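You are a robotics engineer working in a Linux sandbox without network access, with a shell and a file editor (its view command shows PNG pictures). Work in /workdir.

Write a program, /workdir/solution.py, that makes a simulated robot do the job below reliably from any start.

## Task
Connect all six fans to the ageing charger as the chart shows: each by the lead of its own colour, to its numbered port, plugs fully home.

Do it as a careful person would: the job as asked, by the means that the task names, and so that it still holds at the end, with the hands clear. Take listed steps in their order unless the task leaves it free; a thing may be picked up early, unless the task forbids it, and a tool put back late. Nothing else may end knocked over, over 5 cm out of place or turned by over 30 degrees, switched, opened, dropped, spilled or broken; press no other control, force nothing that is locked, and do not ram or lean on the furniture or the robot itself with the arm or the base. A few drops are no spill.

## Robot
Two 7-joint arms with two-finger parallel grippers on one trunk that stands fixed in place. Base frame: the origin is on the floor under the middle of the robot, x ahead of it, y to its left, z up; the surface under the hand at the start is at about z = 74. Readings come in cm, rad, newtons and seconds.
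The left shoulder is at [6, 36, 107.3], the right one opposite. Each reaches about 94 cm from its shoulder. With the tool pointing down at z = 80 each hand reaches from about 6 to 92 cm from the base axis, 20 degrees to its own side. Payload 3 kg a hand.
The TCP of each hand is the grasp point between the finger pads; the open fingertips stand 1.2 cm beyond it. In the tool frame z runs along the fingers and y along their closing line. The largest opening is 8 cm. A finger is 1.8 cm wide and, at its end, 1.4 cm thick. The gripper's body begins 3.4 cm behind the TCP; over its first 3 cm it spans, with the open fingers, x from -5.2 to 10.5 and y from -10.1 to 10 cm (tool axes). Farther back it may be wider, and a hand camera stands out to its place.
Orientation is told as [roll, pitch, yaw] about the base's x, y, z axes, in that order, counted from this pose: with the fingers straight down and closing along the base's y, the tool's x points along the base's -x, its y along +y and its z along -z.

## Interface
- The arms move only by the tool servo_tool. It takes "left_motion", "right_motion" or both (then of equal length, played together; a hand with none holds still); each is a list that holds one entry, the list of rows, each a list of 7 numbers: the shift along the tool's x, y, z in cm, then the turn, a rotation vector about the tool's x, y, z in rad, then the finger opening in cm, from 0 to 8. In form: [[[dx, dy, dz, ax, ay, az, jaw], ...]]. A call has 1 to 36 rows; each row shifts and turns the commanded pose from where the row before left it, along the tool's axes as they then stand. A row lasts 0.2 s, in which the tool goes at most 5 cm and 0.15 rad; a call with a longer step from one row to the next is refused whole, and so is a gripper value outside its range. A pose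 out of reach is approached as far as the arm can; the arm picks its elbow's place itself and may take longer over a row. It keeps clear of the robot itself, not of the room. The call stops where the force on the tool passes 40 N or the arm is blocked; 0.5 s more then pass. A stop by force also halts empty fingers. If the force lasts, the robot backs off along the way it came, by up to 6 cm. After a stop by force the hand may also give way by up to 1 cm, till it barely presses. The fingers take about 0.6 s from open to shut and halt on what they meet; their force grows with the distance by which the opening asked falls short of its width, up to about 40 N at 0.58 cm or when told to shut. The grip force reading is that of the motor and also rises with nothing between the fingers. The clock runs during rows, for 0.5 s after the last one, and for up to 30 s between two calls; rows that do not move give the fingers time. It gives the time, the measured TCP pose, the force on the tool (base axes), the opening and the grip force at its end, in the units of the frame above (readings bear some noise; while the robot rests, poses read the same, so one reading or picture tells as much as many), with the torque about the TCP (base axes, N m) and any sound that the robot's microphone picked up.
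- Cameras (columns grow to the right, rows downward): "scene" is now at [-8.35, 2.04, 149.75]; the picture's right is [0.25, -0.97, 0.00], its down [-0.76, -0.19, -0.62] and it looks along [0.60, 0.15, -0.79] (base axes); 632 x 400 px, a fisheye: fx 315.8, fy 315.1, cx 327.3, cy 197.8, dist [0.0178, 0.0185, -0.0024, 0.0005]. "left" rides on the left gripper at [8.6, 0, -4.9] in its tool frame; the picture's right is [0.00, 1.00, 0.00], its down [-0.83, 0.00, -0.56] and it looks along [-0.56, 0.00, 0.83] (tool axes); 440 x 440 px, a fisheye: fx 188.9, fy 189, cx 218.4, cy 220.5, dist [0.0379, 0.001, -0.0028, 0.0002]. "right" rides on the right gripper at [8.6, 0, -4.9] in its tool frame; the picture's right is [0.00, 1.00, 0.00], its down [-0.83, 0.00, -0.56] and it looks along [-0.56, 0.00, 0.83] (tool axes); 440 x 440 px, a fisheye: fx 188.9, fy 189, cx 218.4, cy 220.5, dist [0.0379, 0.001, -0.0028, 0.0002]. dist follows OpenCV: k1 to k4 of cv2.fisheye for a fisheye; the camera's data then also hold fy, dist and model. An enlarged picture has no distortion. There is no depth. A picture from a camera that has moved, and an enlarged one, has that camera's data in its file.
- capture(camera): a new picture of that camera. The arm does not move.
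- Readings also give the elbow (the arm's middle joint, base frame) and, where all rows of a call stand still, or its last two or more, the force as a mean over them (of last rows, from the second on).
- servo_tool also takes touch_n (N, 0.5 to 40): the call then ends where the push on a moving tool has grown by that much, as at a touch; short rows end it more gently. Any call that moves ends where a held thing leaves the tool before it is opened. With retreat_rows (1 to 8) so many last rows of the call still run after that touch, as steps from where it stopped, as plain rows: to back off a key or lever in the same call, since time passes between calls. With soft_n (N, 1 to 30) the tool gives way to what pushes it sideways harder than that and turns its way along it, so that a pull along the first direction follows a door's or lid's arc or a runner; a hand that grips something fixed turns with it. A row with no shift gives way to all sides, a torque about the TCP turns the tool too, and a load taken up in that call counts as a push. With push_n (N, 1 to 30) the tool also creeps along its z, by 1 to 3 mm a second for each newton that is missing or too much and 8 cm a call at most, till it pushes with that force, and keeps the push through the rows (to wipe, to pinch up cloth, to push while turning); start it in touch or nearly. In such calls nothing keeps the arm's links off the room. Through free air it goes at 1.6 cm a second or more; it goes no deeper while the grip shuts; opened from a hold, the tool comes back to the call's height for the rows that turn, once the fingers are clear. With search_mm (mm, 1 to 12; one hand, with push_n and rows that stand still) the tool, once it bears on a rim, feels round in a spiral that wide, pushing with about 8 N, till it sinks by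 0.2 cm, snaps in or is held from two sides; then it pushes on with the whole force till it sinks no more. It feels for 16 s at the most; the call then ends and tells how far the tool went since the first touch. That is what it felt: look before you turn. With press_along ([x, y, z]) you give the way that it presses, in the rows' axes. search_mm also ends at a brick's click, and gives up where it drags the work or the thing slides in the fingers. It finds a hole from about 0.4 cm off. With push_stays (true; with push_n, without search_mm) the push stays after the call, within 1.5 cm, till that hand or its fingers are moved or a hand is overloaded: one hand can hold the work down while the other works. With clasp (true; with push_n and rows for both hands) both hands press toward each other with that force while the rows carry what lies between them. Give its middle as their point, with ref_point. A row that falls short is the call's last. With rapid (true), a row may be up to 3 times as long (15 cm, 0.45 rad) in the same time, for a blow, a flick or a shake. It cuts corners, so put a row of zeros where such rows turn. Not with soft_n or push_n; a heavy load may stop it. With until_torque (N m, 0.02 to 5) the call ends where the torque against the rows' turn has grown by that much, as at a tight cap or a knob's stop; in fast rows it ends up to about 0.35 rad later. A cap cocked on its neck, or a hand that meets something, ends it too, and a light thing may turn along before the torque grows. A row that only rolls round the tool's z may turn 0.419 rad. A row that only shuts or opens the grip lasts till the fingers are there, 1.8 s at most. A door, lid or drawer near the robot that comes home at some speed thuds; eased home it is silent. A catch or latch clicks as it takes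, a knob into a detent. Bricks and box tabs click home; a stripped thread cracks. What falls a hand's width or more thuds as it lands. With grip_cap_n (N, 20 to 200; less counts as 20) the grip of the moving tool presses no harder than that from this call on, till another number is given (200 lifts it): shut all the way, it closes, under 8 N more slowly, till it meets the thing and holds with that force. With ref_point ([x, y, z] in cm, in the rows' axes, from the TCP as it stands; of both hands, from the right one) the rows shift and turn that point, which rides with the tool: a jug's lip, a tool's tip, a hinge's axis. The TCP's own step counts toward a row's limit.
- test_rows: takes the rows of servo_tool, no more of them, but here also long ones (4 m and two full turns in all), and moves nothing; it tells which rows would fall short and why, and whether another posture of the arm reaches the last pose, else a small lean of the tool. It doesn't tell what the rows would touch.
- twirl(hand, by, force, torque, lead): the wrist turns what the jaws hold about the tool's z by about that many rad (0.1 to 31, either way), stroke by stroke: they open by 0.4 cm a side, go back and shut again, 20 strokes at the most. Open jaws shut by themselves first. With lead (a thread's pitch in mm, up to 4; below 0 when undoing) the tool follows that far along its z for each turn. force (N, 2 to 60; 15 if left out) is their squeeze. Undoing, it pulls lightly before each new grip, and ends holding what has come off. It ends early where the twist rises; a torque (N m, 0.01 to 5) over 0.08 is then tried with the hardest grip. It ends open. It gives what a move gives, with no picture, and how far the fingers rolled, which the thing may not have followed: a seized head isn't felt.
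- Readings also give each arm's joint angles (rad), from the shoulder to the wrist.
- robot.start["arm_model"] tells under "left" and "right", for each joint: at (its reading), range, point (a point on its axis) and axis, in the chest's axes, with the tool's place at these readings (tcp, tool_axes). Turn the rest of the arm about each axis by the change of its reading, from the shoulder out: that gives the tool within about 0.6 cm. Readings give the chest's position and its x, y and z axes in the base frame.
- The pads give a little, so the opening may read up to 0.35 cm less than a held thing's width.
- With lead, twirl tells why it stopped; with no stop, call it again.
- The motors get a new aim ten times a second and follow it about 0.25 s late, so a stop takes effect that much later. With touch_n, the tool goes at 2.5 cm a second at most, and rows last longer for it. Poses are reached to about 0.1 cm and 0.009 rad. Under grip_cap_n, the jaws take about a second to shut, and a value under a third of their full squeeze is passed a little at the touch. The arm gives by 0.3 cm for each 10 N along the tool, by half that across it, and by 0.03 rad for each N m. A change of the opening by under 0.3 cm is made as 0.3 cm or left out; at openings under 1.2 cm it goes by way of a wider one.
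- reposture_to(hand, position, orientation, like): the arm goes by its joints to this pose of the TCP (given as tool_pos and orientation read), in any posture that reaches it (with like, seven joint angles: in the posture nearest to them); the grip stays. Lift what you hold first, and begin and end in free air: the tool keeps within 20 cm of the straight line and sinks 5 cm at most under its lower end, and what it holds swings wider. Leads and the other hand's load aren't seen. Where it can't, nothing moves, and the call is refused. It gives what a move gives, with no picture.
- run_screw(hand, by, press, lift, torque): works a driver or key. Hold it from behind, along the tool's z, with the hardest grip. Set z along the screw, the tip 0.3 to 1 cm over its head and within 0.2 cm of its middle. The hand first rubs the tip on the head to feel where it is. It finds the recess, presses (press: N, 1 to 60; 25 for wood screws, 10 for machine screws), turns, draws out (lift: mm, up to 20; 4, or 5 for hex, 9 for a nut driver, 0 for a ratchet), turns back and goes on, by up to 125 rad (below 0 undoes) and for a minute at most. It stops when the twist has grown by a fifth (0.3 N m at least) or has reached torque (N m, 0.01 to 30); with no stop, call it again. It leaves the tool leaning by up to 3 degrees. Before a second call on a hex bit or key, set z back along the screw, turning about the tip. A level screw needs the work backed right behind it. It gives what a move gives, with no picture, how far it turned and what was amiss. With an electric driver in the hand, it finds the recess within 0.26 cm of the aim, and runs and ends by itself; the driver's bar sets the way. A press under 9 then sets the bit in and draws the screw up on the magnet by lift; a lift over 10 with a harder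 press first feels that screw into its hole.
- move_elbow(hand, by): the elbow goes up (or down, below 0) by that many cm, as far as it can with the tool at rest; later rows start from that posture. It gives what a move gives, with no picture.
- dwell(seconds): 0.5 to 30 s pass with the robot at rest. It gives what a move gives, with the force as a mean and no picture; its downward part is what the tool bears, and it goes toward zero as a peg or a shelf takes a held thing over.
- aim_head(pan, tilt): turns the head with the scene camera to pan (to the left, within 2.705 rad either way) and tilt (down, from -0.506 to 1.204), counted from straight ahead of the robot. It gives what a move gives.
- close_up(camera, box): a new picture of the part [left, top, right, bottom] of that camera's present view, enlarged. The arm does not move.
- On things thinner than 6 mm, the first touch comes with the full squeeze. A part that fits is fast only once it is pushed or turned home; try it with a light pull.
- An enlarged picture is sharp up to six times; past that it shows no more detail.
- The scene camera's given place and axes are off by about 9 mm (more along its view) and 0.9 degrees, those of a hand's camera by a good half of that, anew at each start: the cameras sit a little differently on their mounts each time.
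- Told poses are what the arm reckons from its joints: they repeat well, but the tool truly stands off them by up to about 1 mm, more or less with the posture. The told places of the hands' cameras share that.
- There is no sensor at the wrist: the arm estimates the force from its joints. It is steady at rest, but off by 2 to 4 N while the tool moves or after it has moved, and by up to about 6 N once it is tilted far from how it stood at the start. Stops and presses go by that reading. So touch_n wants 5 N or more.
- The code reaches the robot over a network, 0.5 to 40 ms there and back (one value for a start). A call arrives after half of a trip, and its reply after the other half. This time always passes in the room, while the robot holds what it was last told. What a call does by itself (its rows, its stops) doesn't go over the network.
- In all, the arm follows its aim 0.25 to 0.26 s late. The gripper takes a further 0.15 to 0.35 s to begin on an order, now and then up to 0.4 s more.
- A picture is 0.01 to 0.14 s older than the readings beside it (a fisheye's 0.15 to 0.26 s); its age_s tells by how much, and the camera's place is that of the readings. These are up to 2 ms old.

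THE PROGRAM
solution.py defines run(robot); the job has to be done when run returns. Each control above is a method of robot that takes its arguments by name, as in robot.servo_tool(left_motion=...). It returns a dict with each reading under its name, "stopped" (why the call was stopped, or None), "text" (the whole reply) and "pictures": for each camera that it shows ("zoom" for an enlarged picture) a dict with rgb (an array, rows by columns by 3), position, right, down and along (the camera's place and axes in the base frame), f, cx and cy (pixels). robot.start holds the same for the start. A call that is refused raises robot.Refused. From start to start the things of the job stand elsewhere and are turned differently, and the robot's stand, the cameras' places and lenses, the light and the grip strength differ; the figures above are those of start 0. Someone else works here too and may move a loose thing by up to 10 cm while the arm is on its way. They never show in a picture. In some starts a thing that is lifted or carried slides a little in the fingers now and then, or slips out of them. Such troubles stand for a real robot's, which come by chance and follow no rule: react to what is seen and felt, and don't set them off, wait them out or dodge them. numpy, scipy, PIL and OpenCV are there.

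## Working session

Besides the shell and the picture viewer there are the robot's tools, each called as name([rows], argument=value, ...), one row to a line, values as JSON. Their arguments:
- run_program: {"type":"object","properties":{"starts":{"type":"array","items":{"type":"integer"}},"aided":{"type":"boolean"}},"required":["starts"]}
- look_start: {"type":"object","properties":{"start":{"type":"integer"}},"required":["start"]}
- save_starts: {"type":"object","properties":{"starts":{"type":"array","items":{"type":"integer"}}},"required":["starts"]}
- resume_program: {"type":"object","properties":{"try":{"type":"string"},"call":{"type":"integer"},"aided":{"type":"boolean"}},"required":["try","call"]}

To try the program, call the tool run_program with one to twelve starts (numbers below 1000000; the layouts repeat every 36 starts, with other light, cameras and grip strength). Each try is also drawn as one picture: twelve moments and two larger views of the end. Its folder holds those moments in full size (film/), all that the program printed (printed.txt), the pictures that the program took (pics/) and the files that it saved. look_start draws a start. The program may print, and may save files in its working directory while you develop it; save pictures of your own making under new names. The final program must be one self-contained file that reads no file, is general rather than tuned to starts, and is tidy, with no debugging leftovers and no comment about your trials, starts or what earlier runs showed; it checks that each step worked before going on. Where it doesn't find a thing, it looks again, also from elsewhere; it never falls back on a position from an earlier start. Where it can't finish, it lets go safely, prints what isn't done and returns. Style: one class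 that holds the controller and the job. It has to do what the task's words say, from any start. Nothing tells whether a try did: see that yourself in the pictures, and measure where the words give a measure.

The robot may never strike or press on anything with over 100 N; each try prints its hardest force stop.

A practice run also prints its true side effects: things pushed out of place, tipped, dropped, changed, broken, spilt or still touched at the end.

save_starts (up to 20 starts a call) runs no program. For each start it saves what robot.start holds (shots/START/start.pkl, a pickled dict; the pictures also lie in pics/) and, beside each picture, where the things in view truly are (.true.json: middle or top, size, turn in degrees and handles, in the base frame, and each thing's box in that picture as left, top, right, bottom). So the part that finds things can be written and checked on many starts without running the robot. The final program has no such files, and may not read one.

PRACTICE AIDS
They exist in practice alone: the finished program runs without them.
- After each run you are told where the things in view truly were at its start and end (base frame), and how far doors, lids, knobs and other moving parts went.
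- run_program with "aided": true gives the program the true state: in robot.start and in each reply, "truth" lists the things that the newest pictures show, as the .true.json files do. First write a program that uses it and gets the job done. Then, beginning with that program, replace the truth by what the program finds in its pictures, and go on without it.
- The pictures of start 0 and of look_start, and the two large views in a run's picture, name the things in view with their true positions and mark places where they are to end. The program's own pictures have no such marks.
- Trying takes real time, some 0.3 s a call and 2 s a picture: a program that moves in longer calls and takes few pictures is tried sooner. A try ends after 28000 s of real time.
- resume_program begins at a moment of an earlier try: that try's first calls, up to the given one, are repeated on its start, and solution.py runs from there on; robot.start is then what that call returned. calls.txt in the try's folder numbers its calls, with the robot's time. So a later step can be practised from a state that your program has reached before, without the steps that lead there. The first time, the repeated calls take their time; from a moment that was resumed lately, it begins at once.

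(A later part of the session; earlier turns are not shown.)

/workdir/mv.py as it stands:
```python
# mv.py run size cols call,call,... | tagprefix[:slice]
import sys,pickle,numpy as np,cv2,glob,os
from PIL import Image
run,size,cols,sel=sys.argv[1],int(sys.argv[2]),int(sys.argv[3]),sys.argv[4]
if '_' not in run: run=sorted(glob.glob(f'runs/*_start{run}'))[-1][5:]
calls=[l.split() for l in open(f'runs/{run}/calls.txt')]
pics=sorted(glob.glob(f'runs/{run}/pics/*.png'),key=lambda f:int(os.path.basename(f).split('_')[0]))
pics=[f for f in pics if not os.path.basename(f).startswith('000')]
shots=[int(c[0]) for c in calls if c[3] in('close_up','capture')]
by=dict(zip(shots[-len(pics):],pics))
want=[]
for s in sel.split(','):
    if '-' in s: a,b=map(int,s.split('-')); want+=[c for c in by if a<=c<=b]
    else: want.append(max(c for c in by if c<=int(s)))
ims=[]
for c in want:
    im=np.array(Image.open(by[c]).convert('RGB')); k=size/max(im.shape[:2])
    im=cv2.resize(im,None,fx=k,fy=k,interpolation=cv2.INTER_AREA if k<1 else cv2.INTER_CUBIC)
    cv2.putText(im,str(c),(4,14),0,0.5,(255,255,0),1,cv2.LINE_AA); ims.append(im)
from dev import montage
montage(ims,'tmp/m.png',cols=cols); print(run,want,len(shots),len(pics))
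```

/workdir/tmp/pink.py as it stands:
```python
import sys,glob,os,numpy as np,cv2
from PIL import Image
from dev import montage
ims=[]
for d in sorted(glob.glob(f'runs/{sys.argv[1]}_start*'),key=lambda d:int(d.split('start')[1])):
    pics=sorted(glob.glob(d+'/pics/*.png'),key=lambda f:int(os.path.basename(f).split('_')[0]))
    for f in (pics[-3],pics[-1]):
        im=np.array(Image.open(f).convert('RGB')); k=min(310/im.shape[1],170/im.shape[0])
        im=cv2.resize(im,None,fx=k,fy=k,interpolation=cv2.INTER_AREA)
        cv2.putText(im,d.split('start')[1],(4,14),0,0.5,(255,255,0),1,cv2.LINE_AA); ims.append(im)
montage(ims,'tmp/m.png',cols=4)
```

View /workdir/tmp/m.png

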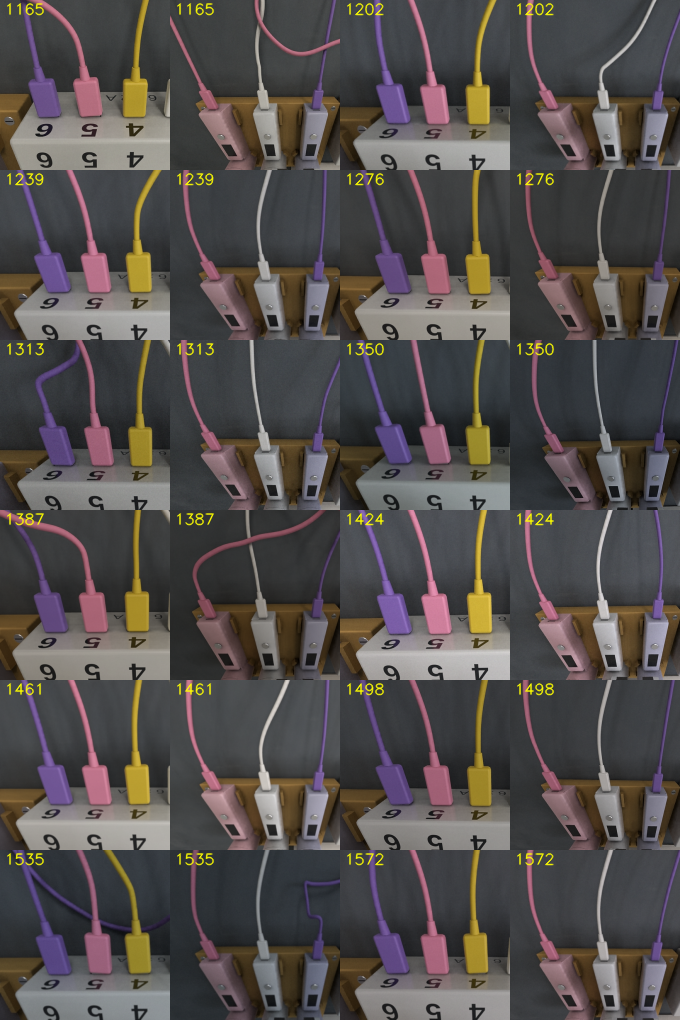

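run_program(starts=[1609,1646,1683,1720,1757,1794,1831,1868,1905,1942,1979,2016])

```text
start 1609: the program ran to its end; ended at 609 s after 464 calls; force stops 0; side effects: none; picture: runs/077_start1609/film.png
truly, at the start (base frame, cm): blue charge lead middle [47.6, 20.3, 74.2]; blue wide plug middle [61.2, 23.0, 74.4], turned -70.0 degrees; blue narrow plug middle [59.9, 26.8, 74.4], turned -70.0 degrees; yellow charge lead middle [51.9, 5.9, 74.3]; yellow wide plug middle [65.6, 8.3, 74.4], turned -72.0 degrees; yellow narrow plug middle [64.3, 12.1, 74.4], turned -72.0 degrees; green charge lead middle [48.1, 4.3, 74.3]; green wide plug middle [60.3, -2.6, 74.4], turned -111.0 degrees; green narrow plug middle [61.6, 1.1, 74.4], turned -109.0 degrees; purple charge lead middle [50.0, -7.8, 74.2]; purple wide plug middle [63.9, -8.9, 74.4], turned -103.0 degrees; purple narrow plug middle [63.0, -12.8, 74.4], turned -103.0 degrees; white charge lead middle [53.5, -17.5, 74.2]; white wide plug middle [67.6, -18.1, 74.4], turned -101.0 degrees; white narrow plug middle [66.5, -21.9, 74.4], turned -104.0 degrees; pink charge lead middle [56.2, -25.2, 74.2]
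truly, at the end (base frame, cm): blue charge lead middle [59.6, 13.7, 76.2]; blue wide plug middle [71.8, 1.5, 78.0], turned -90.0 degrees; blue narrow plug middle [71.9, 25.5, 79.0], turned -90.0 degrees; yellow charge lead middle [59.6, 7.0, 76.1]; yellow wide plug middle [71.7, -4.6, 78.0], turned -87.0 degrees; yellow narrow plug middle [71.9, 18.5, 79.0], turned -90.0 degrees; green charge lead middle [58.5, 8.3, 75.8]; green wide plug middle [71.7, 4.6, 78.0], turned -94.0 degrees; green narrow plug middle [71.9, 11.5, 79.0], turned -90.0 degrees; purple charge lead middle [58.6, -14.4, 75.5]; purple wide plug middle [71.7, -10.5, 77.9], turned -90.0 degrees; purple narrow plug middle [71.9, -17.6, 79.0], turned -90.0 degrees; white charge lead middle [60.2, -12.9, 76.2]; white wide plug middle [71.7, -1.6, 78.0], turned -89.0 degrees; white narrow plug middle [71.9, -24.5, 79.0], turned -91.0 degrees; pink charge lead middle [60.6, -20.1, 76.5]
All six fans are connected as the chart shows.

start 1646: the program ran to its end; ended at 606 s after 467 calls; force stops 0; side effects: none; picture: runs/077_start1646/film.png
truly, at the start (base frame, cm): blue charge lead middle [58.2, 12.0, 74.2]; blue wide plug middle [71.9, 9.4, 74.4], turned -92.0 degrees; blue narrow plug middle [72.1, 13.4, 74.4], turned -92.0 degrees; yellow charge lead middle [52.0, -0.6, 74.2]; yellow wide plug middle [65.8, -2.5, 74.4], turned -89.0 degrees; yellow narrow plug middle [65.7, 1.5, 74.4], turned -89.0 degrees; green charge lead middle [55.4, -13.2, 74.2]; green wide plug middle [69.3, -12.3, 74.4], turned -78.0 degrees; green narrow plug middle [68.5, -8.4, 74.4], turned -78.0 degrees; purple charge lead middle [58.0, -19.8, 74.2]; purple wide plug middle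 [71.5, -19.6, 74.4], turned -88.0 degrees; purple narrow plug middle [71.6, -23.6, 74.4], turned -88.0 degrees; white charge lead middle [51.7, -24.0, 74.2]; white wide plug middle [65.6, -24.9, 74.4], turned -102.0 degrees; white narrow plug middle [64.7, -28.8, 74.4], turned -102.0 degrees; pink charge lead middle [52.1, -44.0, 74.2]
truly, at the end (base frame, cm): blue charge lead middle [64.5, 3.8, 76.3]; blue wide plug middle [76.7, -8.4, 78.0], turned -93.0 degrees; blue narrow plug middle [76.9, 15.5, 79.0], turned -90.0 degrees; yellow charge lead middle [64.7, -3.2, 75.8]; yellow wide plug middle [76.7, -14.6, 78.0], turned -88.0 degrees; yellow narrow plug middle [76.9, 8.4, 79.0], turned -90.0 degrees; green charge lead middle [64.3, -0.7, 76.1]; green wide plug middle [76.7, -5.5, 78.0], turned -91.0 degrees; green narrow plug middle [76.9, 1.5, 79.0], turned -90.0 degrees; purple charge lead middle [63.6, -24.4, 75.7]; purple wide plug middle [76.7, -20.5, 78.0], turned -89.0 degrees; purple narrow plug middle [76.9, -27.5, 79.0], turned -90.0 degrees; white charge lead middle [64.6, -23.2, 76.1]; white wide plug middle [76.8, -11.5, 78.0], turned -90.0 degrees; white narrow plug middle [76.9, -34.5, 79.0], turned -90.0 degrees; pink charge lead middle [64.7, -29.9, 76.1]
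All six fans are connected as the chart shows.

start 1683: the program ran to its end; ended at 592 s after 465 calls; force stops 0; side effects: none; picture: runs/077_start1683/film.png
truly, at the start (base frame, cm): blue charge lead middle [51.0, -0.5, 74.3]; blue wide plug middle [64.7, -1.8, 74.4], turned -92.0 degrees; blue narrow plug middle [64.8, 1.4, 74.4], turned -83.0 degrees; yellow charge lead middle [57.4, 4.0, 74.2]; yellow wide plug middle [71.3, 4.6, 74.4], turned -79.0 degrees; yellow narrow plug middle [70.5, 8.6, 74.4], turned -79.0 degrees; green charge lead middle [53.0, -5.4, 74.2]; green wide plug middle [66.6, -10.1, 74.4], turned -102.0 degrees; green narrow plug middle [66.3, -6.1, 74.4], turned -99.0 degrees; purple charge lead middle [54.3, -18.6, 74.2]; purple wide plug middle [68.0, -16.0, 74.4], turned -88.0 degrees; purple narrow plug middle [68.1, -20.0, 74.4], turned -88.0 degrees; white charge lead middle [56.6, -32.0, 74.2]; white wide plug middle [70.1, -28.1, 74.4], turned -82.0 degrees; white narrow plug middle [70.5, -32.0, 74.4], turned -84.0 degrees; pink charge lead middle [56.2, -35.6, 74.4]
truly, at the end (base frame, cm): blue charge lead middle [64.7, 2.2, 76.2]; blue wide plug middle [76.7, -8.4, 78.0], turned -92.0 degrees; blue narrow plug middle [76.9, 15.5, 79.0], turned -90.0 degrees; yellow charge lead middle [64.7, -1.9, 76.2]; yellow wide plug middle [76.7, -14.5, 78.0], turned -90.0 degrees; yellow narrow plug middle [76.9, 8.4, 79.0], turned -90.0 degrees; green charge lead middle [63.5, -1.0, 75.7]; green wide plug middle [76.7, -5.4, 78.0], turned -93.0 degrees; green narrow plug middle [76.9, 1.4, 79.0], turned -90.0 degrees; purple charge lead middle [63.5, -24.9, 75.7]; purple wide plug middle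 [76.7, -20.6, 78.0], turned -87.0 degrees; purple narrow plug middle [76.9, -27.6, 79.0], turned -90.0 degrees; white charge lead middle [64.6, -22.9, 76.0]; white wide plug middle [76.7, -11.4, 78.0], turned -94.0 degrees; white narrow plug middle [76.9, -34.5, 79.0], turned -90.0 degrees; pink charge lead middle [64.7, -29.8, 76.2]
All six fans are connected as the chart shows.

start 1720: the program ran to its end; ended at 526 s after 409 calls; force stops 0; side effects: none; picture: runs/077_start1720/film.png
truly, at the start (base frame, cm): blue charge lead middle [38.7, 33.7, 74.2]; blue wide plug middle [52.2, 30.1, 74.4], turned -96.0 degrees; blue narrow plug middle [52.6, 34.1, 74.4], turned -96.0 degrees; yellow charge lead middle [37.9, 15.8, 74.2]; yellow wide plug middle [51.7, 18.4, 74.4], turned -78.0 degrees; yellow narrow plug middle [49.9, 22.2, 74.4], turned -78.0 degrees; green charge lead middle [38.9, 16.2, 74.4]; green wide plug middle [51.0, 9.3, 74.4], turned -110.0 degrees; green narrow plug middle [52.3, 13.0, 74.4], turned -107.0 degrees; purple charge lead middle [43.8, 4.2, 74.4]; purple wide plug middle [57.4, 8.2, 74.4], turned -105.0 degrees; purple narrow plug middle [56.3, 4.4, 74.4], turned -105.0 degrees; white charge lead middle [44.8, 2.8, 74.2]; white wide plug middle [57.8, -2.2, 74.4], turned -119.0 degrees; white narrow plug middle [55.8, -5.7, 74.4], turned -119.0 degrees; pink charge lead middle [35.7, -18.6, 74.2]
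truly, at the end (base frame, cm): blue charge lead middle [49.6, 23.7, 76.2]; blue wide plug middle [61.8, 11.5, 78.0], turned -90.0 degrees; blue narrow plug middle [61.9, 35.5, 79.0], turned -90.0 degrees; yellow charge lead middle [49.6, 17.5, 76.1]; yellow wide plug middle [61.7, 5.6, 78.0], turned -93.0 degrees; yellow narrow plug middle [61.9, 28.5, 79.0], turned -90.0 degrees; green charge lead middle [48.5, 18.9, 75.9]; green wide plug middle [61.7, 14.5, 78.0], turned -91.0 degrees; green narrow plug middle [61.9, 21.5, 79.0], turned -90.0 degrees; purple charge lead middle [50.5, -8.7, 76.3]; purple wide plug middle [61.7, -0.6, 78.0], turned -89.0 degrees; purple narrow plug middle [61.9, -7.5, 79.0], turned -90.0 degrees; white charge lead middle [49.6, -3.3, 75.8]; white wide plug middle [61.7, 8.5, 78.0], turned -91.0 degrees; white narrow plug middle [61.9, -14.5, 79.0], turned -90.0 degrees; pink charge lead middle [49.7, -10.2, 76.2]
All six fans are connected as the chart shows.

start 1757: the program ran to its end; ended at 618 s after 456 calls; force stops 0; side effects: none; picture: runs/077_start1757/film.png
truly, at the start (base frame, cm): blue charge lead middle [53.4, 27.2, 74.2]; blue wide plug middle [67.1, 24.6, 74.4], turned -92.0 degrees; blue narrow plug middle [67.3, 28.6, 74.4], turned -92.0 degrees; yellow charge lead middle [48.8, 16.7, 74.2]; yellow wide plug middle [60.4, 9.1, 74.4], turned -115.0 degrees; yellow narrow plug middle [62.1, 12.7, 74.4], turned -115.0 degrees; green charge lead middle [54.5, 8.6, 74.3]; green wide plug middle [67.5, 4.2, 74.4], turned -100.0 degrees; green narrow plug middle [68.1, 8.1, 74.4], turned -100.0 degrees; purple charge lead middle [50.4, 2.1, 74.2]; purple wide plug middle [63.6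, -2.3, 74.4], turned -117.0 degrees; purple narrow plug middle [61.8, -5.9, 74.4], turned -117.0 degrees; white charge lead middle [50.5, -20.6, 74.2]; white wide plug middle [64.3, -18.4, 74.4], turned -88.0 degrees; white narrow plug middle [64.1, -22.1, 74.4], turned -93.0 degrees; pink charge lead middle [44.7, -25.3, 74.3]
truly, at the end (base frame, cm): blue charge lead middle [59.7, 14.2, 76.0]; blue wide plug middle [71.7, 1.5, 77.9], turned -90.0 degrees; blue narrow plug middle [71.9, 25.6, 79.0], turned -90.0 degrees; yellow charge lead middle [59.6, 6.9, 75.9]; yellow wide plug middle [71.7, -4.5, 77.9], turned -90.0 degrees; yellow narrow plug middle [71.9, 18.4, 79.0], turned -90.0 degrees; green charge lead middle [58.7, 9.9, 75.9]; green wide plug middle [71.7, 4.5, 78.0], turned -92.0 degrees; green narrow plug middle [71.9, 11.5, 79.0], turned -90.0 degrees; purple charge lead middle [58.4, -14.5, 75.8]; purple wide plug middle [71.7, -10.6, 78.0], turned -87.0 degrees; purple narrow plug middle [71.9, -17.5, 79.0], turned -90.0 degrees; white charge lead middle [59.8, -14.4, 76.3]; white wide plug middle [71.8, -1.5, 78.0], turned -90.0 degrees; white narrow plug middle [71.9, -24.5, 79.0], turned -90.0 degrees; pink charge lead middle [59.7, -18.3, 76.3]
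All six fans are connected as the chart shows.

start 1794: the program ran to its end; ended at 663 s after 502 calls; force stops 0; side effects: none; picture: runs/077_start1794/film.png
truly, at the start (base frame, cm): blue charge lead middle [53.0, 12.9, 74.2]; blue wide plug middle [66.8, 10.6, 74.4], turned -91.0 degrees; blue narrow plug middle [66.8, 14.6, 74.4], turned -91.0 degrees; yellow charge lead middle [51.1, -0.3, 74.2]; yellow wide plug middle [64.8, -3.0, 74.4], turned -93.0 degrees; yellow narrow plug middle [65.0, 1.0, 74.4], turned -93.0 degrees; green charge lead middle [55.9, -10.2, 74.2]; green wide plug middle [69.7, -11.3, 74.4], turned -86.0 degrees; green narrow plug middle [69.5, -7.3, 74.4], turned -86.0 degrees; purple charge lead middle [59.3, -16.6, 74.2]; purple wide plug middle [73.2, -15.9, 74.4], turned -96.0 degrees; purple narrow plug middle [72.8, -19.9, 74.4], turned -96.0 degrees; white charge lead middle [59.0, -28.8, 74.2]; white wide plug middle [72.9, -27.7, 74.4], turned -94.0 degrees; white narrow plug middle [72.6, -31.7, 74.4], turned -94.0 degrees; pink charge lead middle [53.0, -35.9, 74.2]
truly, at the end (base frame, cm): blue charge lead middle [64.6, 3.7, 76.2]; blue wide plug middle [76.8, -8.5, 78.0], turned -90.0 degrees; blue narrow plug middle [76.9, 15.5, 79.0], turned -90.0 degrees; yellow charge lead middle [64.6, -3.1, 76.0]; yellow wide plug middle [76.7, -14.6, 78.0], turned -87.0 degrees; yellow narrow plug middle [76.9, 8.5, 79.0], turned -90.0 degrees; green charge lead middle [63.5, -0.6, 75.8]; green wide plug middle [76.7, -5.5, 78.0], turned -89.0 degrees; green narrow plug middle [76.9, 1.5, 79.0], turned -90.0 degrees; purple charge lead middle [63.6, -25.5, 75.7]; purple wide plug middle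 [76.7, -20.6, 78.0], turned -86.0 degrees; purple narrow plug middle [76.9, -27.6, 79.0], turned -90.0 degrees; white charge lead middle [64.9, -24.9, 76.1]; white wide plug middle [76.7, -11.5, 78.0], turned -89.0 degrees; white narrow plug middle [76.9, -34.5, 79.0], turned -90.0 degrees; pink charge lead middle [64.7, -28.6, 76.3]
All six fans are connected as the chart shows.

start 1831: the program ran to its end; ended at 712 s after 539 calls; force stops 0; side effects: none; picture: runs/077_start1831/film.png
truly, at the start (base frame, cm): blue charge lead middle [45.1, 18.1, 74.2]; blue wide plug middle [59.0, 19.2, 74.4], turned -77.0 degrees; blue narrow plug middle [58.1, 23.1, 74.4], turned -77.0 degrees; yellow charge lead middle [56.0, 15.2, 74.3]; yellow wide plug middle [69.3, 16.4, 74.4], turned -89.0 degrees; yellow narrow plug middle [69.2, 20.4, 74.4], turned -89.0 degrees; green charge lead middle [53.6, 9.1, 74.2]; green wide plug middle [65.9, 2.7, 74.4], turned -109.0 degrees; green narrow plug middle [67.2, 6.5, 74.4], turned -109.0 degrees; purple charge lead middle [49.0, -1.8, 74.2]; purple wide plug middle [62.9, -3.2, 74.4], turned -104.0 degrees; purple narrow plug middle [61.9, -7.1, 74.4], turned -104.0 degrees; white charge lead middle [47.1, -16.0, 74.2]; white wide plug middle [60.9, -13.7, 74.4], turned -89.0 degrees; white narrow plug middle [60.9, -17.7, 74.4], turned -89.0 degrees; pink charge lead middle [55.1, -33.2, 74.2]
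truly, at the end (base frame, cm): blue charge lead middle [59.6, 13.8, 77.0]; blue wide plug middle [71.8, 1.5, 78.0], turned -90.0 degrees; blue narrow plug middle [71.9, 25.5, 79.0], turned -90.0 degrees; yellow charge lead middle [59.4, 6.6, 77.6]; yellow wide plug middle [71.8, -4.5, 78.0], turned -90.0 degrees; yellow narrow plug middle [71.9, 18.5, 79.0], turned -90.0 degrees; green charge lead middle [59.2, 8.3, 76.1]; green wide plug middle [71.8, 4.5, 78.0], turned -90.0 degrees; green narrow plug middle [71.9, 11.5, 79.0], turned -90.0 degrees; purple charge lead middle [58.4, -14.1, 75.8]; purple wide plug middle [71.7, -10.5, 77.9], turned -89.0 degrees; purple narrow plug middle [71.9, -17.5, 79.0], turned -90.0 degrees; white charge lead middle [59.6, -13.1, 76.0]; white wide plug middle [71.7, -1.5, 78.0], turned -91.0 degrees; white narrow plug middle [71.9, -24.5, 79.0], turned -90.0 degrees; pink charge lead middle [59.7, -19.8, 76.1]
All six fans are connected as the chart shows.

start 1868: the program ran to its end; ended at 888 s after 632 calls; force stops 0; side effects: none; picture: runs/077_start1868/film.png
truly, at the start (base frame, cm): blue charge lead middle [52.0, 31.4, 74.2]; blue wide plug middle [65.8, 29.4, 74.4], turned -90.0 degrees; blue narrow plug middle [65.8, 33.4, 74.4], turned -90.0 degrees; yellow charge lead middle [50.9, 10.4, 74.2]; yellow wide plug middle [64.1, 14.8, 74.4], turned -63.0 degrees; yellow narrow plug middle [62.3, 18.4, 74.4], turned -63.0 degrees; green charge lead middle [49.7, -2.2, 74.3]; green wide plug middle [62.5, 3.0, 74.4], turned -64.0 degrees; green narrow plug middle [60.6, 6.4, 74.4], turned -59.0 degrees; purple charge lead middle [50.2, -6.1, 74.4]; purple wide plug middle [64.2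, -3.7, 74.4], turned -90.0 degrees; purple narrow plug middle [63.7, -7.7, 74.4], turned -86.0 degrees; white charge lead middle [49.8, -11.8, 74.3]; white wide plug middle [63.7, -12.0, 74.4], turned -100.0 degrees; white narrow plug middle [63.1, -16.0, 74.4], turned -100.0 degrees; pink charge lead middle [47.3, -26.4, 74.2]
truly, at the end (base frame, cm): blue charge lead middle [59.6, 18.9, 76.1]; blue wide plug middle [71.6, 6.5, 78.0], turned -90.0 degrees; blue narrow plug middle [71.9, 30.5, 79.0], turned -90.0 degrees; yellow charge lead middle [59.5, 12.0, 76.1]; yellow wide plug middle [71.7, 0.6, 78.0], turned -93.0 degrees; yellow narrow plug middle [71.9, 23.5, 79.0], turned -90.0 degrees; green charge lead middle [61.8, 6.0, 75.9]; green wide plug middle [71.7, 9.6, 78.0], turned -94.0 degrees; green narrow plug middle [71.9, 16.4, 79.0], turned -89.0 degrees; purple charge lead middle [63.5, -3.8, 75.9]; purple wide plug middle [71.8, -5.5, 78.0], turned -90.0 degrees; purple narrow plug middle [71.9, -12.5, 79.0], turned -90.0 degrees; white charge lead middle [60.3, -7.1, 75.8]; white wide plug middle [71.7, 3.6, 78.0], turned -93.0 degrees; white narrow plug middle [71.9, -19.4, 79.0], turned -91.0 degrees; pink charge lead middle [60.0, -14.7, 75.7]
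All six fans are connected as the chart shows.

start 1905: the program ran to its end; ended at 793 s after 595 calls; force stops 0; side effects: none; picture: runs/077_start1905/film.png
truly, at the start (base frame, cm): blue charge lead middle [48.3, 28.9, 74.4]; blue wide plug middle [62.3, 28.2, 74.4], turned -84.0 degrees; blue narrow plug middle [61.7, 32.1, 74.4], turned -84.0 degrees; yellow charge lead middle [44.5, 26.2, 74.2]; yellow wide plug middle [55.2, 17.3, 74.4], turned -123.0 degrees; yellow narrow plug middle [57.3, 20.7, 74.4], turned -123.0 degrees; green charge lead middle [50.5, 16.3, 74.4]; green wide plug middle [62.9, 10.4, 74.4], turned -107.0 degrees; green narrow plug middle [64.0, 14.3, 74.4], turned -107.0 degrees; purple charge lead middle [50.6, 9.3, 74.2]; purple wide plug middle [63.7, 4.6, 74.4], turned -118.0 degrees; purple narrow plug middle [61.8, 1.1, 74.4], turned -118.0 degrees; white charge lead middle [42.3, -10.8, 74.2]; white wide plug middle [56.2, -9.6, 74.4], turned -94.0 degrees; white narrow plug middle [55.9, -13.6, 74.4], turned -94.0 degrees; pink charge lead middle [50.3, -26.3, 74.2]
truly, at the end (base frame, cm): blue charge lead middle [54.8, 18.3, 76.2]; blue wide plug middle [66.8, 6.5, 78.0], turned -90.0 degrees; blue narrow plug middle [66.9, 30.5, 79.0], turned -90.0 degrees; yellow charge lead middle [55.1, 14.6, 76.1]; yellow wide plug middle [66.7, 0.5, 78.0], turned -90.0 degrees; yellow narrow plug middle [66.9, 23.5, 79.0], turned -90.0 degrees; green charge lead middle [53.5, 13.6, 75.9]; green wide plug middle [66.7, 9.6, 78.0], turned -94.0 degrees; green narrow plug middle [66.9, 16.5, 79.0], turned -90.0 degrees; purple charge lead middle [54.7, -6.9, 75.8]; purple wide plug middle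 [66.7, -5.6, 78.0], turned -86.0 degrees; purple narrow plug middle [66.9, -12.6, 79.0], turned -90.0 degrees; white charge lead middle [54.6, -8.1, 76.0]; white wide plug middle [66.7, 3.5, 78.0], turned -92.0 degrees; white narrow plug middle [66.9, -19.5, 79.0], turned -90.0 degrees; pink charge lead middle [54.8, -15.4, 76.0]
All six fans are connected as the chart shows.

start 1942: the program ran to its end; ended at 661 s after 518 calls; force stops 0; side effects: none; picture: runs/077_start1942/film.png
truly, at the start (base frame, cm): blue charge lead middle [40.1, 25.2, 74.3]; blue wide plug middle [52.6, 19.8, 74.4], turned -110.0 degrees; blue narrow plug middle [54.2, 23.4, 74.4], turned -104.0 degrees; yellow charge lead middle [42.9, 18.3, 74.2]; yellow wide plug middle [53.8, 9.4, 74.4], turned -121.0 degrees; yellow narrow plug middle [55.5, 13.1, 74.4], turned -121.0 degrees; green charge lead middle [41.1, 1.7, 74.3]; green wide plug middle [55.0, 1.3, 74.4], turned -85.0 degrees; green narrow plug middle [54.4, 5.5, 74.4], turned -89.0 degrees; purple charge lead middle [44.6, -1.0, 74.2]; purple wide plug middle [56.6, -7.9, 74.4], turned -128.0 degrees; purple narrow plug middle [54.1, -11.0, 74.4], turned -129.0 degrees; white charge lead middle [42.2, -12.0, 74.2]; white wide plug middle [55.3, -16.8, 74.4], turned -119.0 degrees; white narrow plug middle [53.4, -20.3, 74.4], turned -119.0 degrees; pink charge lead middle [32.7, -27.6, 74.1]
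truly, at the end (base frame, cm): blue charge lead middle [49.6, 12.6, 76.1]; blue wide plug middle [61.7, 1.6, 77.9], turned -92.0 degrees; blue narrow plug middle [61.9, 25.5, 79.0], turned -90.0 degrees; yellow charge lead middle [49.8, 8.8, 76.1]; yellow wide plug middle [61.7, -4.4, 78.0], turned -94.0 degrees; yellow narrow plug middle [61.9, 18.5, 79.0], turned -90.0 degrees; green charge lead middle [50.7, 2.2, 75.9]; green wide plug middle [61.7, 4.5, 78.0], turned -91.0 degrees; green narrow plug middle [61.9, 11.5, 79.0], turned -90.0 degrees; purple charge lead middle [51.5, -7.6, 75.9]; purple wide plug middle [61.7, -10.5, 78.0], turned -89.0 degrees; purple narrow plug middle [61.9, -17.5, 79.0], turned -90.0 degrees; white charge lead middle [50.1, -11.6, 75.8]; white wide plug middle [61.7, -1.4, 77.9], turned -94.0 degrees; white narrow plug middle [61.9, -24.4, 79.0], turned -91.0 degrees; pink charge lead middle [49.7, -19.6, 76.2]
All six fans are connected as the chart shows.

start 1979: the program ran to its end; ended at 608 s after 473 calls; force stops 0; side effects: none; picture: runs/077_start1979/film.png
truly, at the start (base frame, cm): blue charge lead middle [50.4, 18.9, 74.2]; blue wide plug middle [63.3, 13.5, 74.4], turned -104.0 degrees; blue narrow plug middle [64.2, 17.3, 74.4], turned -105.0 degrees; yellow charge lead middle [51.0, 11.5, 74.2]; yellow wide plug middle [62.6, 3.7, 74.4], turned -116.0 degrees; yellow narrow plug middle [64.3, 7.3, 74.4], turned -116.0 degrees; green charge lead middle [48.9, -3.7, 74.2]; green wide plug middle [62.5, -6.2, 74.4], turned -92.0 degrees; green narrow plug middle [62.7, -2.2, 74.4], turned -92.0 degrees; purple charge lead middle [48.9, -14.4, 74.2]; purple wide plug middle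 [62.4, -11.3, 74.4], turned -85.0 degrees; purple narrow plug middle [62.8, -15.3, 74.4], turned -85.0 degrees; white charge lead middle [48.0, -22.8, 74.2]; white wide plug middle [61.5, -19.0, 74.4], turned -83.0 degrees; white narrow plug middle [61.9, -23.0, 74.4], turned -83.0 degrees; pink charge lead middle [52.6, -37.5, 74.2]
truly, at the end (base frame, cm): blue charge lead middle [59.6, 8.8, 76.2]; blue wide plug middle [71.8, -3.5, 78.0], turned -90.0 degrees; blue narrow plug middle [71.9, 20.5, 79.0], turned -90.0 degrees; yellow charge lead middle [59.6, 2.4, 76.0]; yellow wide plug middle [71.8, -9.5, 78.0], turned -90.0 degrees; yellow narrow plug middle [71.9, 13.6, 79.0], turned -90.0 degrees; green charge lead middle [58.4, 3.1, 75.9]; green wide plug middle [71.8, -0.5, 78.0], turned -90.0 degrees; green narrow plug middle [71.9, 6.5, 79.0], turned -90.0 degrees; purple charge lead middle [58.8, -21.5, 75.7]; purple wide plug middle [71.7, -15.5, 77.9], turned -90.0 degrees; purple narrow plug middle [71.9, -22.5, 79.0], turned -90.0 degrees; white charge lead middle [59.6, -18.0, 76.0]; white wide plug middle [71.7, -6.5, 78.0], turned -90.0 degrees; white narrow plug middle [71.9, -29.5, 79.0], turned -90.0 degrees; pink charge lead middle [59.7, -24.7, 76.3]
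All six fans are connected as the chart shows.

start 2016: the program ran to its end; ended at 654 s after 498 calls; force stops 0; side effects: none; picture: runs/077_start2016/film.png
truly, at the start (base frame, cm): blue charge lead middle [46.4, 25.7, 74.2]; blue wide plug middle [60.2, 24.0, 74.4], turned -89.0 degrees; blue narrow plug middle [60.1, 28.0, 74.4], turned -89.0 degrees; yellow charge lead middle [46.9, 14.4, 74.2]; yellow wide plug middle [60.6, 11.9, 74.4], turned -92.0 degrees; yellow narrow plug middle [60.7, 15.9, 74.4], turned -92.0 degrees; green charge lead middle [44.9, -6.9, 74.3]; green wide plug middle [58.5, -1.9, 74.4], turned -66.0 degrees; green narrow plug middle [54.9, 1.6, 74.4], turned -70.0 degrees; purple charge lead middle [45.9, -8.0, 74.3]; purple wide plug middle [59.6, -7.9, 74.4], turned -85.0 degrees; purple narrow plug middle [59.4, -11.4, 74.4], turned -97.0 degrees; white charge lead middle [49.9, -28.9, 74.2]; white wide plug middle [60.7, -20.1, 74.4], turned -57.0 degrees; white narrow plug middle [62.8, -23.5, 74.4], turned -57.0 degrees; pink charge lead middle [42.7, -33.3, 74.4]
truly, at the end (base frame, cm): blue charge lead middle [54.6, 13.7, 76.1]; blue wide plug middle [66.8, 1.5, 78.0], turned -90.0 degrees; blue narrow plug middle [66.9, 25.4, 79.0], turned -90.0 degrees; yellow charge lead middle [54.6, 7.1, 76.0]; yellow wide plug middle [66.7, -4.6, 78.0], turned -87.0 degrees; yellow narrow plug middle [66.9, 18.4, 79.0], turned -90.0 degrees; green charge lead middle [54.3, 4.3, 75.8]; green wide plug middle [66.7, 4.5, 78.0], turned -91.0 degrees; green narrow plug middle [66.9, 11.4, 79.0], turned -90.0 degrees; purple charge lead middle [55.6, -8.4, 75.8]; purple wide plug middle [66.7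, -10.6, 78.0], turned -87.0 degrees; purple narrow plug middle [66.9, -17.5, 79.0], turned -90.0 degrees; white charge lead middle [54.6, -13.5, 76.0]; white wide plug middle [66.8, -1.5, 78.0], turned -90.0 degrees; white narrow plug middle [66.9, -24.5, 79.0], turned -90.0 degrees; pink charge lead middle [54.7, -19.6, 76.1]
All six fans are connected as the chart shows.
```

```bash
cd /workdir && PYTHONPATH=$PYTHONPATH:. python3 tmp/pink.py 077; cp tmp/m.png tmp/m2.png; tail -125 runs/077_start1868/calls.txt | awk '{printf "%s:%s ", $1, substr($4,1,5)}'; ls runs/077_start1868 runs/077_start1868/pics | tail -12
```

```text
508:servo 509:close 510:servo 511:servo 512:servo 513:servo 514:servo 515:servo 516:servo 517:servo 518:servo 519:servo 520:close 521:servo 522:close 523:servo 524:close 525:servo 526:close 527:servo 528:close 529:servo 530:servo 531:servo 532:servo 533:servo 534:servo 535:servo 536:servo 537:servo 538:servo 539:servo 540:close 541:servo 542:servo 543:close 544:servo 545:close 546:servo 547:close 548:servo 549:close 550:servo 551:servo 552:servo 553:servo 554:servo 555:servo 556:servo 557:servo 558:servo 559:servo 560:servo 561:servo 562:servo 563:close 564:servo 565:servo 566:servo 567:servo 568:servo 569:servo 570:servo 571:servo 572:servo 573:servo 574:servo 575:servo 576:servo 577:close 578:servo 579:servo 580:close 581:servo 582:close 583:servo 584:close 585:servo 586:close 587:servo 588:servo 589:servo 590:servo 591:servo 592:servo 593:servo 594:servo 595:servo 596:servo 597:servo 598:servo 599:servo 600:close 601:servo 602:servo 603:servo 604:servo 605:servo 606:servo 607:servo 608:servo 609:servo 610:servo 611:servo 612:servo 613:close 614:servo 615:servo 616:close 617:servo 618:close 619:servo 620:close 621:servo 622:close 623:servo 624:servo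 625:close 626:servo 627:close 628:servo 629:close 630:servo 631:close 632:servo 675_zoom.json
675_zoom.png
677_zoom.json
677_zoom.png
680_zoom.json
680_zoom.png
682_zoom.json
682_zoom.png
684_zoom.json
684_zoom.png
686_zoom.json
686_zoom.png
```

View /workdir/tmp/m2.png

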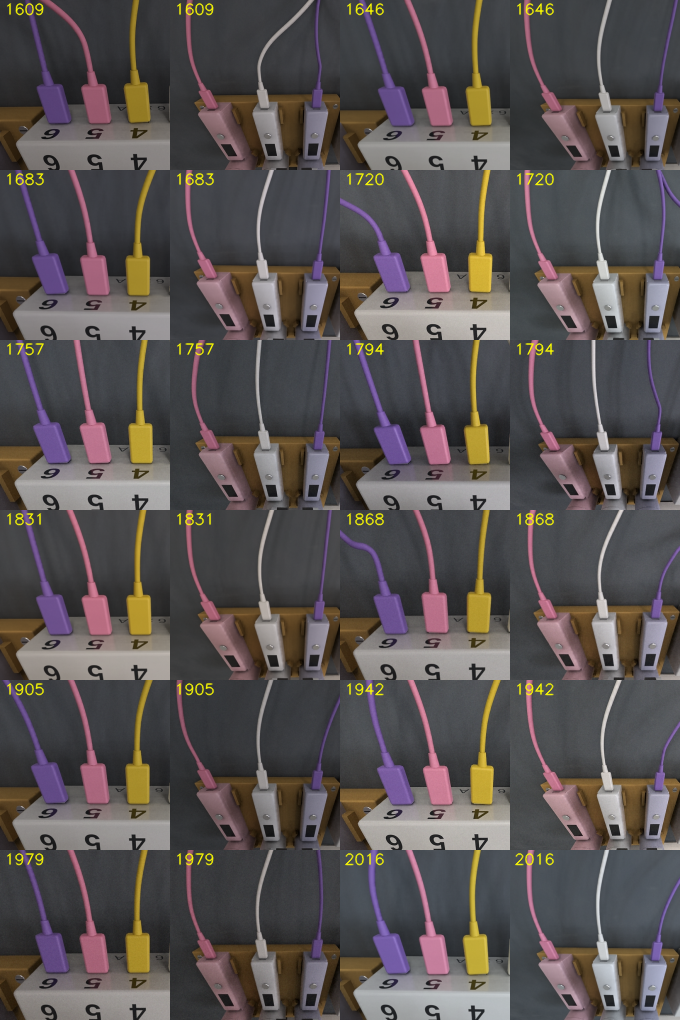

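```bash
cd /workdir && cmp solution.py final.py && echo same && ls | head -80 && python3 mv.py 077_start1868 500 2 620,622 && ls -d */077* 077* 2>/dev/null
```

```text
same
ba0.py
base.py
body.py
brief.py
build.sh
dev.py
devjob.py
devtail.py
ed.py
final.py
job.py
lv.py
mkfinal.py
mkres.py
mv.py
pics
runs
shots
show.py
solution.py
src
start0
t1.py
t10.py
t11.py
t12.py
t13.py
t14.py
t15.py
t2.py
t3.py
t4.py
t5.py
t6.py
t7.py
t8.py
t9.py
tmp
077_start1868 [620, 622] 150 150
runs/077_start1609
runs/077_start1646
runs/077_start1683
runs/077_start1720
runs/077_start1757
runs/077_start1794
runs/077_start1831
runs/077_start1868
runs/077_start1905
runs/077_start1942
runs/077_start1979
runs/077_start2016
```

```bash
cd /workdir && cat mv.py && wc -l solution.py && grep -n "def " solution.py
```

```text
# mv.py run size cols call,call,... | tagprefix[:slice]
import sys,pickle,numpy as np,cv2,glob,os
from PIL import Image
run,size,cols,sel=sys.argv[1],int(sys.argv[2]),int(sys.argv[3]),sys.argv[4]
if '_' not in run: run=sorted(glob.glob(f'runs/*_start{run}'))[-1][5:]
calls=[l.split() for l in open(f'runs/{run}/calls.txt')]
pics=sorted(glob.glob(f'runs/{run}/pics/*.png'),key=lambda f:int(os.path.basename(f).split('_')[0]))
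pics=[f for f in pics if not os.path.basename(f).startswith('000')]
shots=[int(c[0]) for c in calls if c[3] in('close_up','capture')]
by=dict(zip(shots[-len(pics):],pics))
want=[]
for s in sel.split(','):
    if '-' in s: a,b=map(int,s.split('-')); want+=[c for c in by if a<=c<=b]
    else: want.append(max(c for c in by if c<=int(s)))
ims=[]
for c in want:
    im=np.array(Image.open(by[c]).convert('RGB')); k=size/max(im.shape[:2])
    im=cv2.resize(im,None,fx=k,fy=k,interpolation=cv2.INTER_AREA if k<1 else cv2.INTER_CUBIC)
    cv2.putText(im,str(c),(4,14),0,0.5,(255,255,0),1,cv2.LINE_AA); ims.append(im)
from dev import montage
montage(ims,'tmp/m.png',cols=cols); print(run,want,len(shots),len(pics))
1485 solution.py
66:def pose(x=0.0, y=0.0, z=0.0, roll=0.0, pitch=0.0, yaw=0.0):
73:def angles(matrix):
77:def placed(matrix, points):
81:def inverse(matrix):
85:def lifted(matrix, height):
90:def levelled(matrix, height):
95:def grid(*axes):
100:    def __init__(self, robot):
131:    def call(self, control, **arguments):
137:    def hand_pose(self, hand):
140:    def force(self, hand):
143:    def rows(self, hand, targets, step, turn):
160:    def move(self, hand, *targets, jaw=None, step=4.8, turn=0.145, settle=0, pressing=False, **options):
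182:    def arrived(self, hand):
186:    def overreach(self, hand, target):
191:    def wrist_angle(self, hand, target):
197:    def wrist_turns(self, hand, target):
200:    def within_reach(self, hand, target):
206:    def set_jaw(self, hand, opening):
210:    def ease_open(self, hand, opening):
218:    def raised(self, hand, height):
221:    def travel(self, hand, target, height):
223:        def near():
240:    def park(self, hand):
246:    def use(self, hand):
255:    def told_pose(picture):
262:    def as_view(self, camera, picture):
269:    def capture(self, camera):
272:    def close_up(self, camera, points, whole=None):
284:    def project(view, points):
295:    def on_plane(view, pixels, point, normal):
303:    def sample(image, pixels, outside=0.0):
309:    def seen_at(self, view, points, image=None, outside=0.0):
314:    def box(frame, xs, ys, zs):
319:    def on_bench(self, points):
322:    def drawn_back(self, target, distance):
326:    def find_racks(self, view):
347:    def dark_marks(bright, size, share):
354:    def match_colours(samples, palette):
356:        def tints(colours):
365:    def read_chart(self, view):
391:    def find_bench(self):
404:    def viewpoint(self, hand, point, distance, bearing, elevation, slant=0.6):
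410:    def brightness_at(self, view, points):
413:    def find_port_row(self, view):
429:    def find_port(self, view, middle, kind, reach):
448:    def adjust(self, hand, sightings):
450:        def unpack(values):
453:        def misses(values):
464:    def sight_ports(self, hand, ports, kind, sightings, *stand):
479:    def calibrate(self, hand):
500:    def survey(self):
518:    def tints(self, view):
525:    def hue_match(tint, lit, colour):
533:    def read_table(self, view):
551:    def cover(self, view, plug, kind, margin, metal=False):
559:    def labels(self, view, plug, key):
567:    def loose_mask(self, view, colour):
575:    def top_view(self, views, layer, frame, xs, ys):
583:    def stencil(kind, yaw, cell):
595:    def spot_plugs(self, views, colour, kinds, xs, ys, height=0.5):
605:        def near(point, radius):
623:    def loose_ends(self, colour):
626:    def hover(self, hand, point):
632:    def look_over(self, hand):
639:    def map_leads(self, views):
644:    def look_at(self, hand, plug, offset, half, scale=1.0):
651:    def look_round(self, hand, plug, scale=1.0):
655:    def spot_near(self, view, key, half):
662:    def home_in(self, key, scale):
673:    def inspect(self, key):
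688:    def shells(kind):
700:    def outline(self, view, plug, kind):
720:    def likeness(self, view, plug, key):
742:    def edges(self, view, like, plug, kind, reach, hidden):
760:    def fit_plug(self, views, likes, plug, kind, trust, hidden=None, pivot=0.0):
762:        def moved(values):
765:        def gaps(values):
769:        def misses(values):
779:    def rough_fit(self, views, guess, key):
785:        def likeliest(guesses):
800:    def fit_lying(self, views, rough, key):
819:    def strands(self, views, plug, key):
842:    def follow_cable(points, plug, kind):
854:    def other_plugs(self, view, place, key):
866:    def surroundings(self, views, plug, key):
875:    def neighbours(self, key):
879:    def has_neighbour(self, key):
882:    def holds_for(self, key):
888:    def home(self, key):
892:    def reaches_port(self, hand, key):
895:    def body_clears(self, target):
908:    def can_stand(self, hand, target):
911:    def finger_pose(self, place, height, tip, skew, lean, on_cable):
919:    def grips(self, hand, key, course):
944:    def weigh_grips(self, hand, key, course, others):
959:    def grips_farther(self, hand, key, course):
969:    def choose_grip(self, hand, key, course, others):
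978:    def way_in(self, over, opening, others):
983:        def crowding(ahead, aside, gap):
993:    def top(self, key):
997:    def sides_to_fall(self, key, course):
1004:    def topple(self, hand, key, side, others):
1030:    def take(self, hand, key, along, target, opening, others):
1046:    def lift_out(self, hand, key, others):
1056:    def hooked_side(self, hand):
1069:    def rise(self, hand):
1084:    def let_go(self, hand):
1088:    def anchor(self, view, key, xs, ys):
1104:    def trail(self, key, target):
1109:    def free_spot(self, hand, key, target):
1127:        def distance(point):
1153:    def lay_down(self, hand, target):
1166:    def holding(self, hand, kind):
1170:    def overlap(kind, held):
1174:    def measure_held(self, hand, key, held, port):
1181:        def hidden(points):
1201:    def push_on(self, hand, goal, first, limit, rim=-np.inf):
1222:    def push_in(self, hand, key, held, port):
1227:        def at(depth):
1237:    def withdraw(self, hand, key):
1249:    def fit_to_push(self, key, held):
1253:    def plug_in(self, hand, key, held):
1273:    def behind(self, key, gap):
1277:    def press_back(self, hand, key, firmly):
1285:    def press_home(self, hand, key, plug):
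1296:    def seat_error(self, key, plug):
1302:    def fit_seated(self, views, key):
1315:    def check_group(self, keys, ports, distance, sides):
1334:    def check_ports(self):
1348:    def choose_hand(self, key):
1349:        def cost(hand):
1358:    def hindrance(self, key, other):
1374:    def next_plug(self):
1380:        def cost(first, rest):
1385:        def least(rest):
1388:        def bother(key):
1394:    def search_table(self):
1400:    def connect(self, key):
1434:    def seat(self, key):
1438:    def unfinished(self):
1441:    def work(self):
1453:    def put_down(self, hand):
1461:    def guarded(self, step):
1471:    def run(self):
1484:def run(robot):
```

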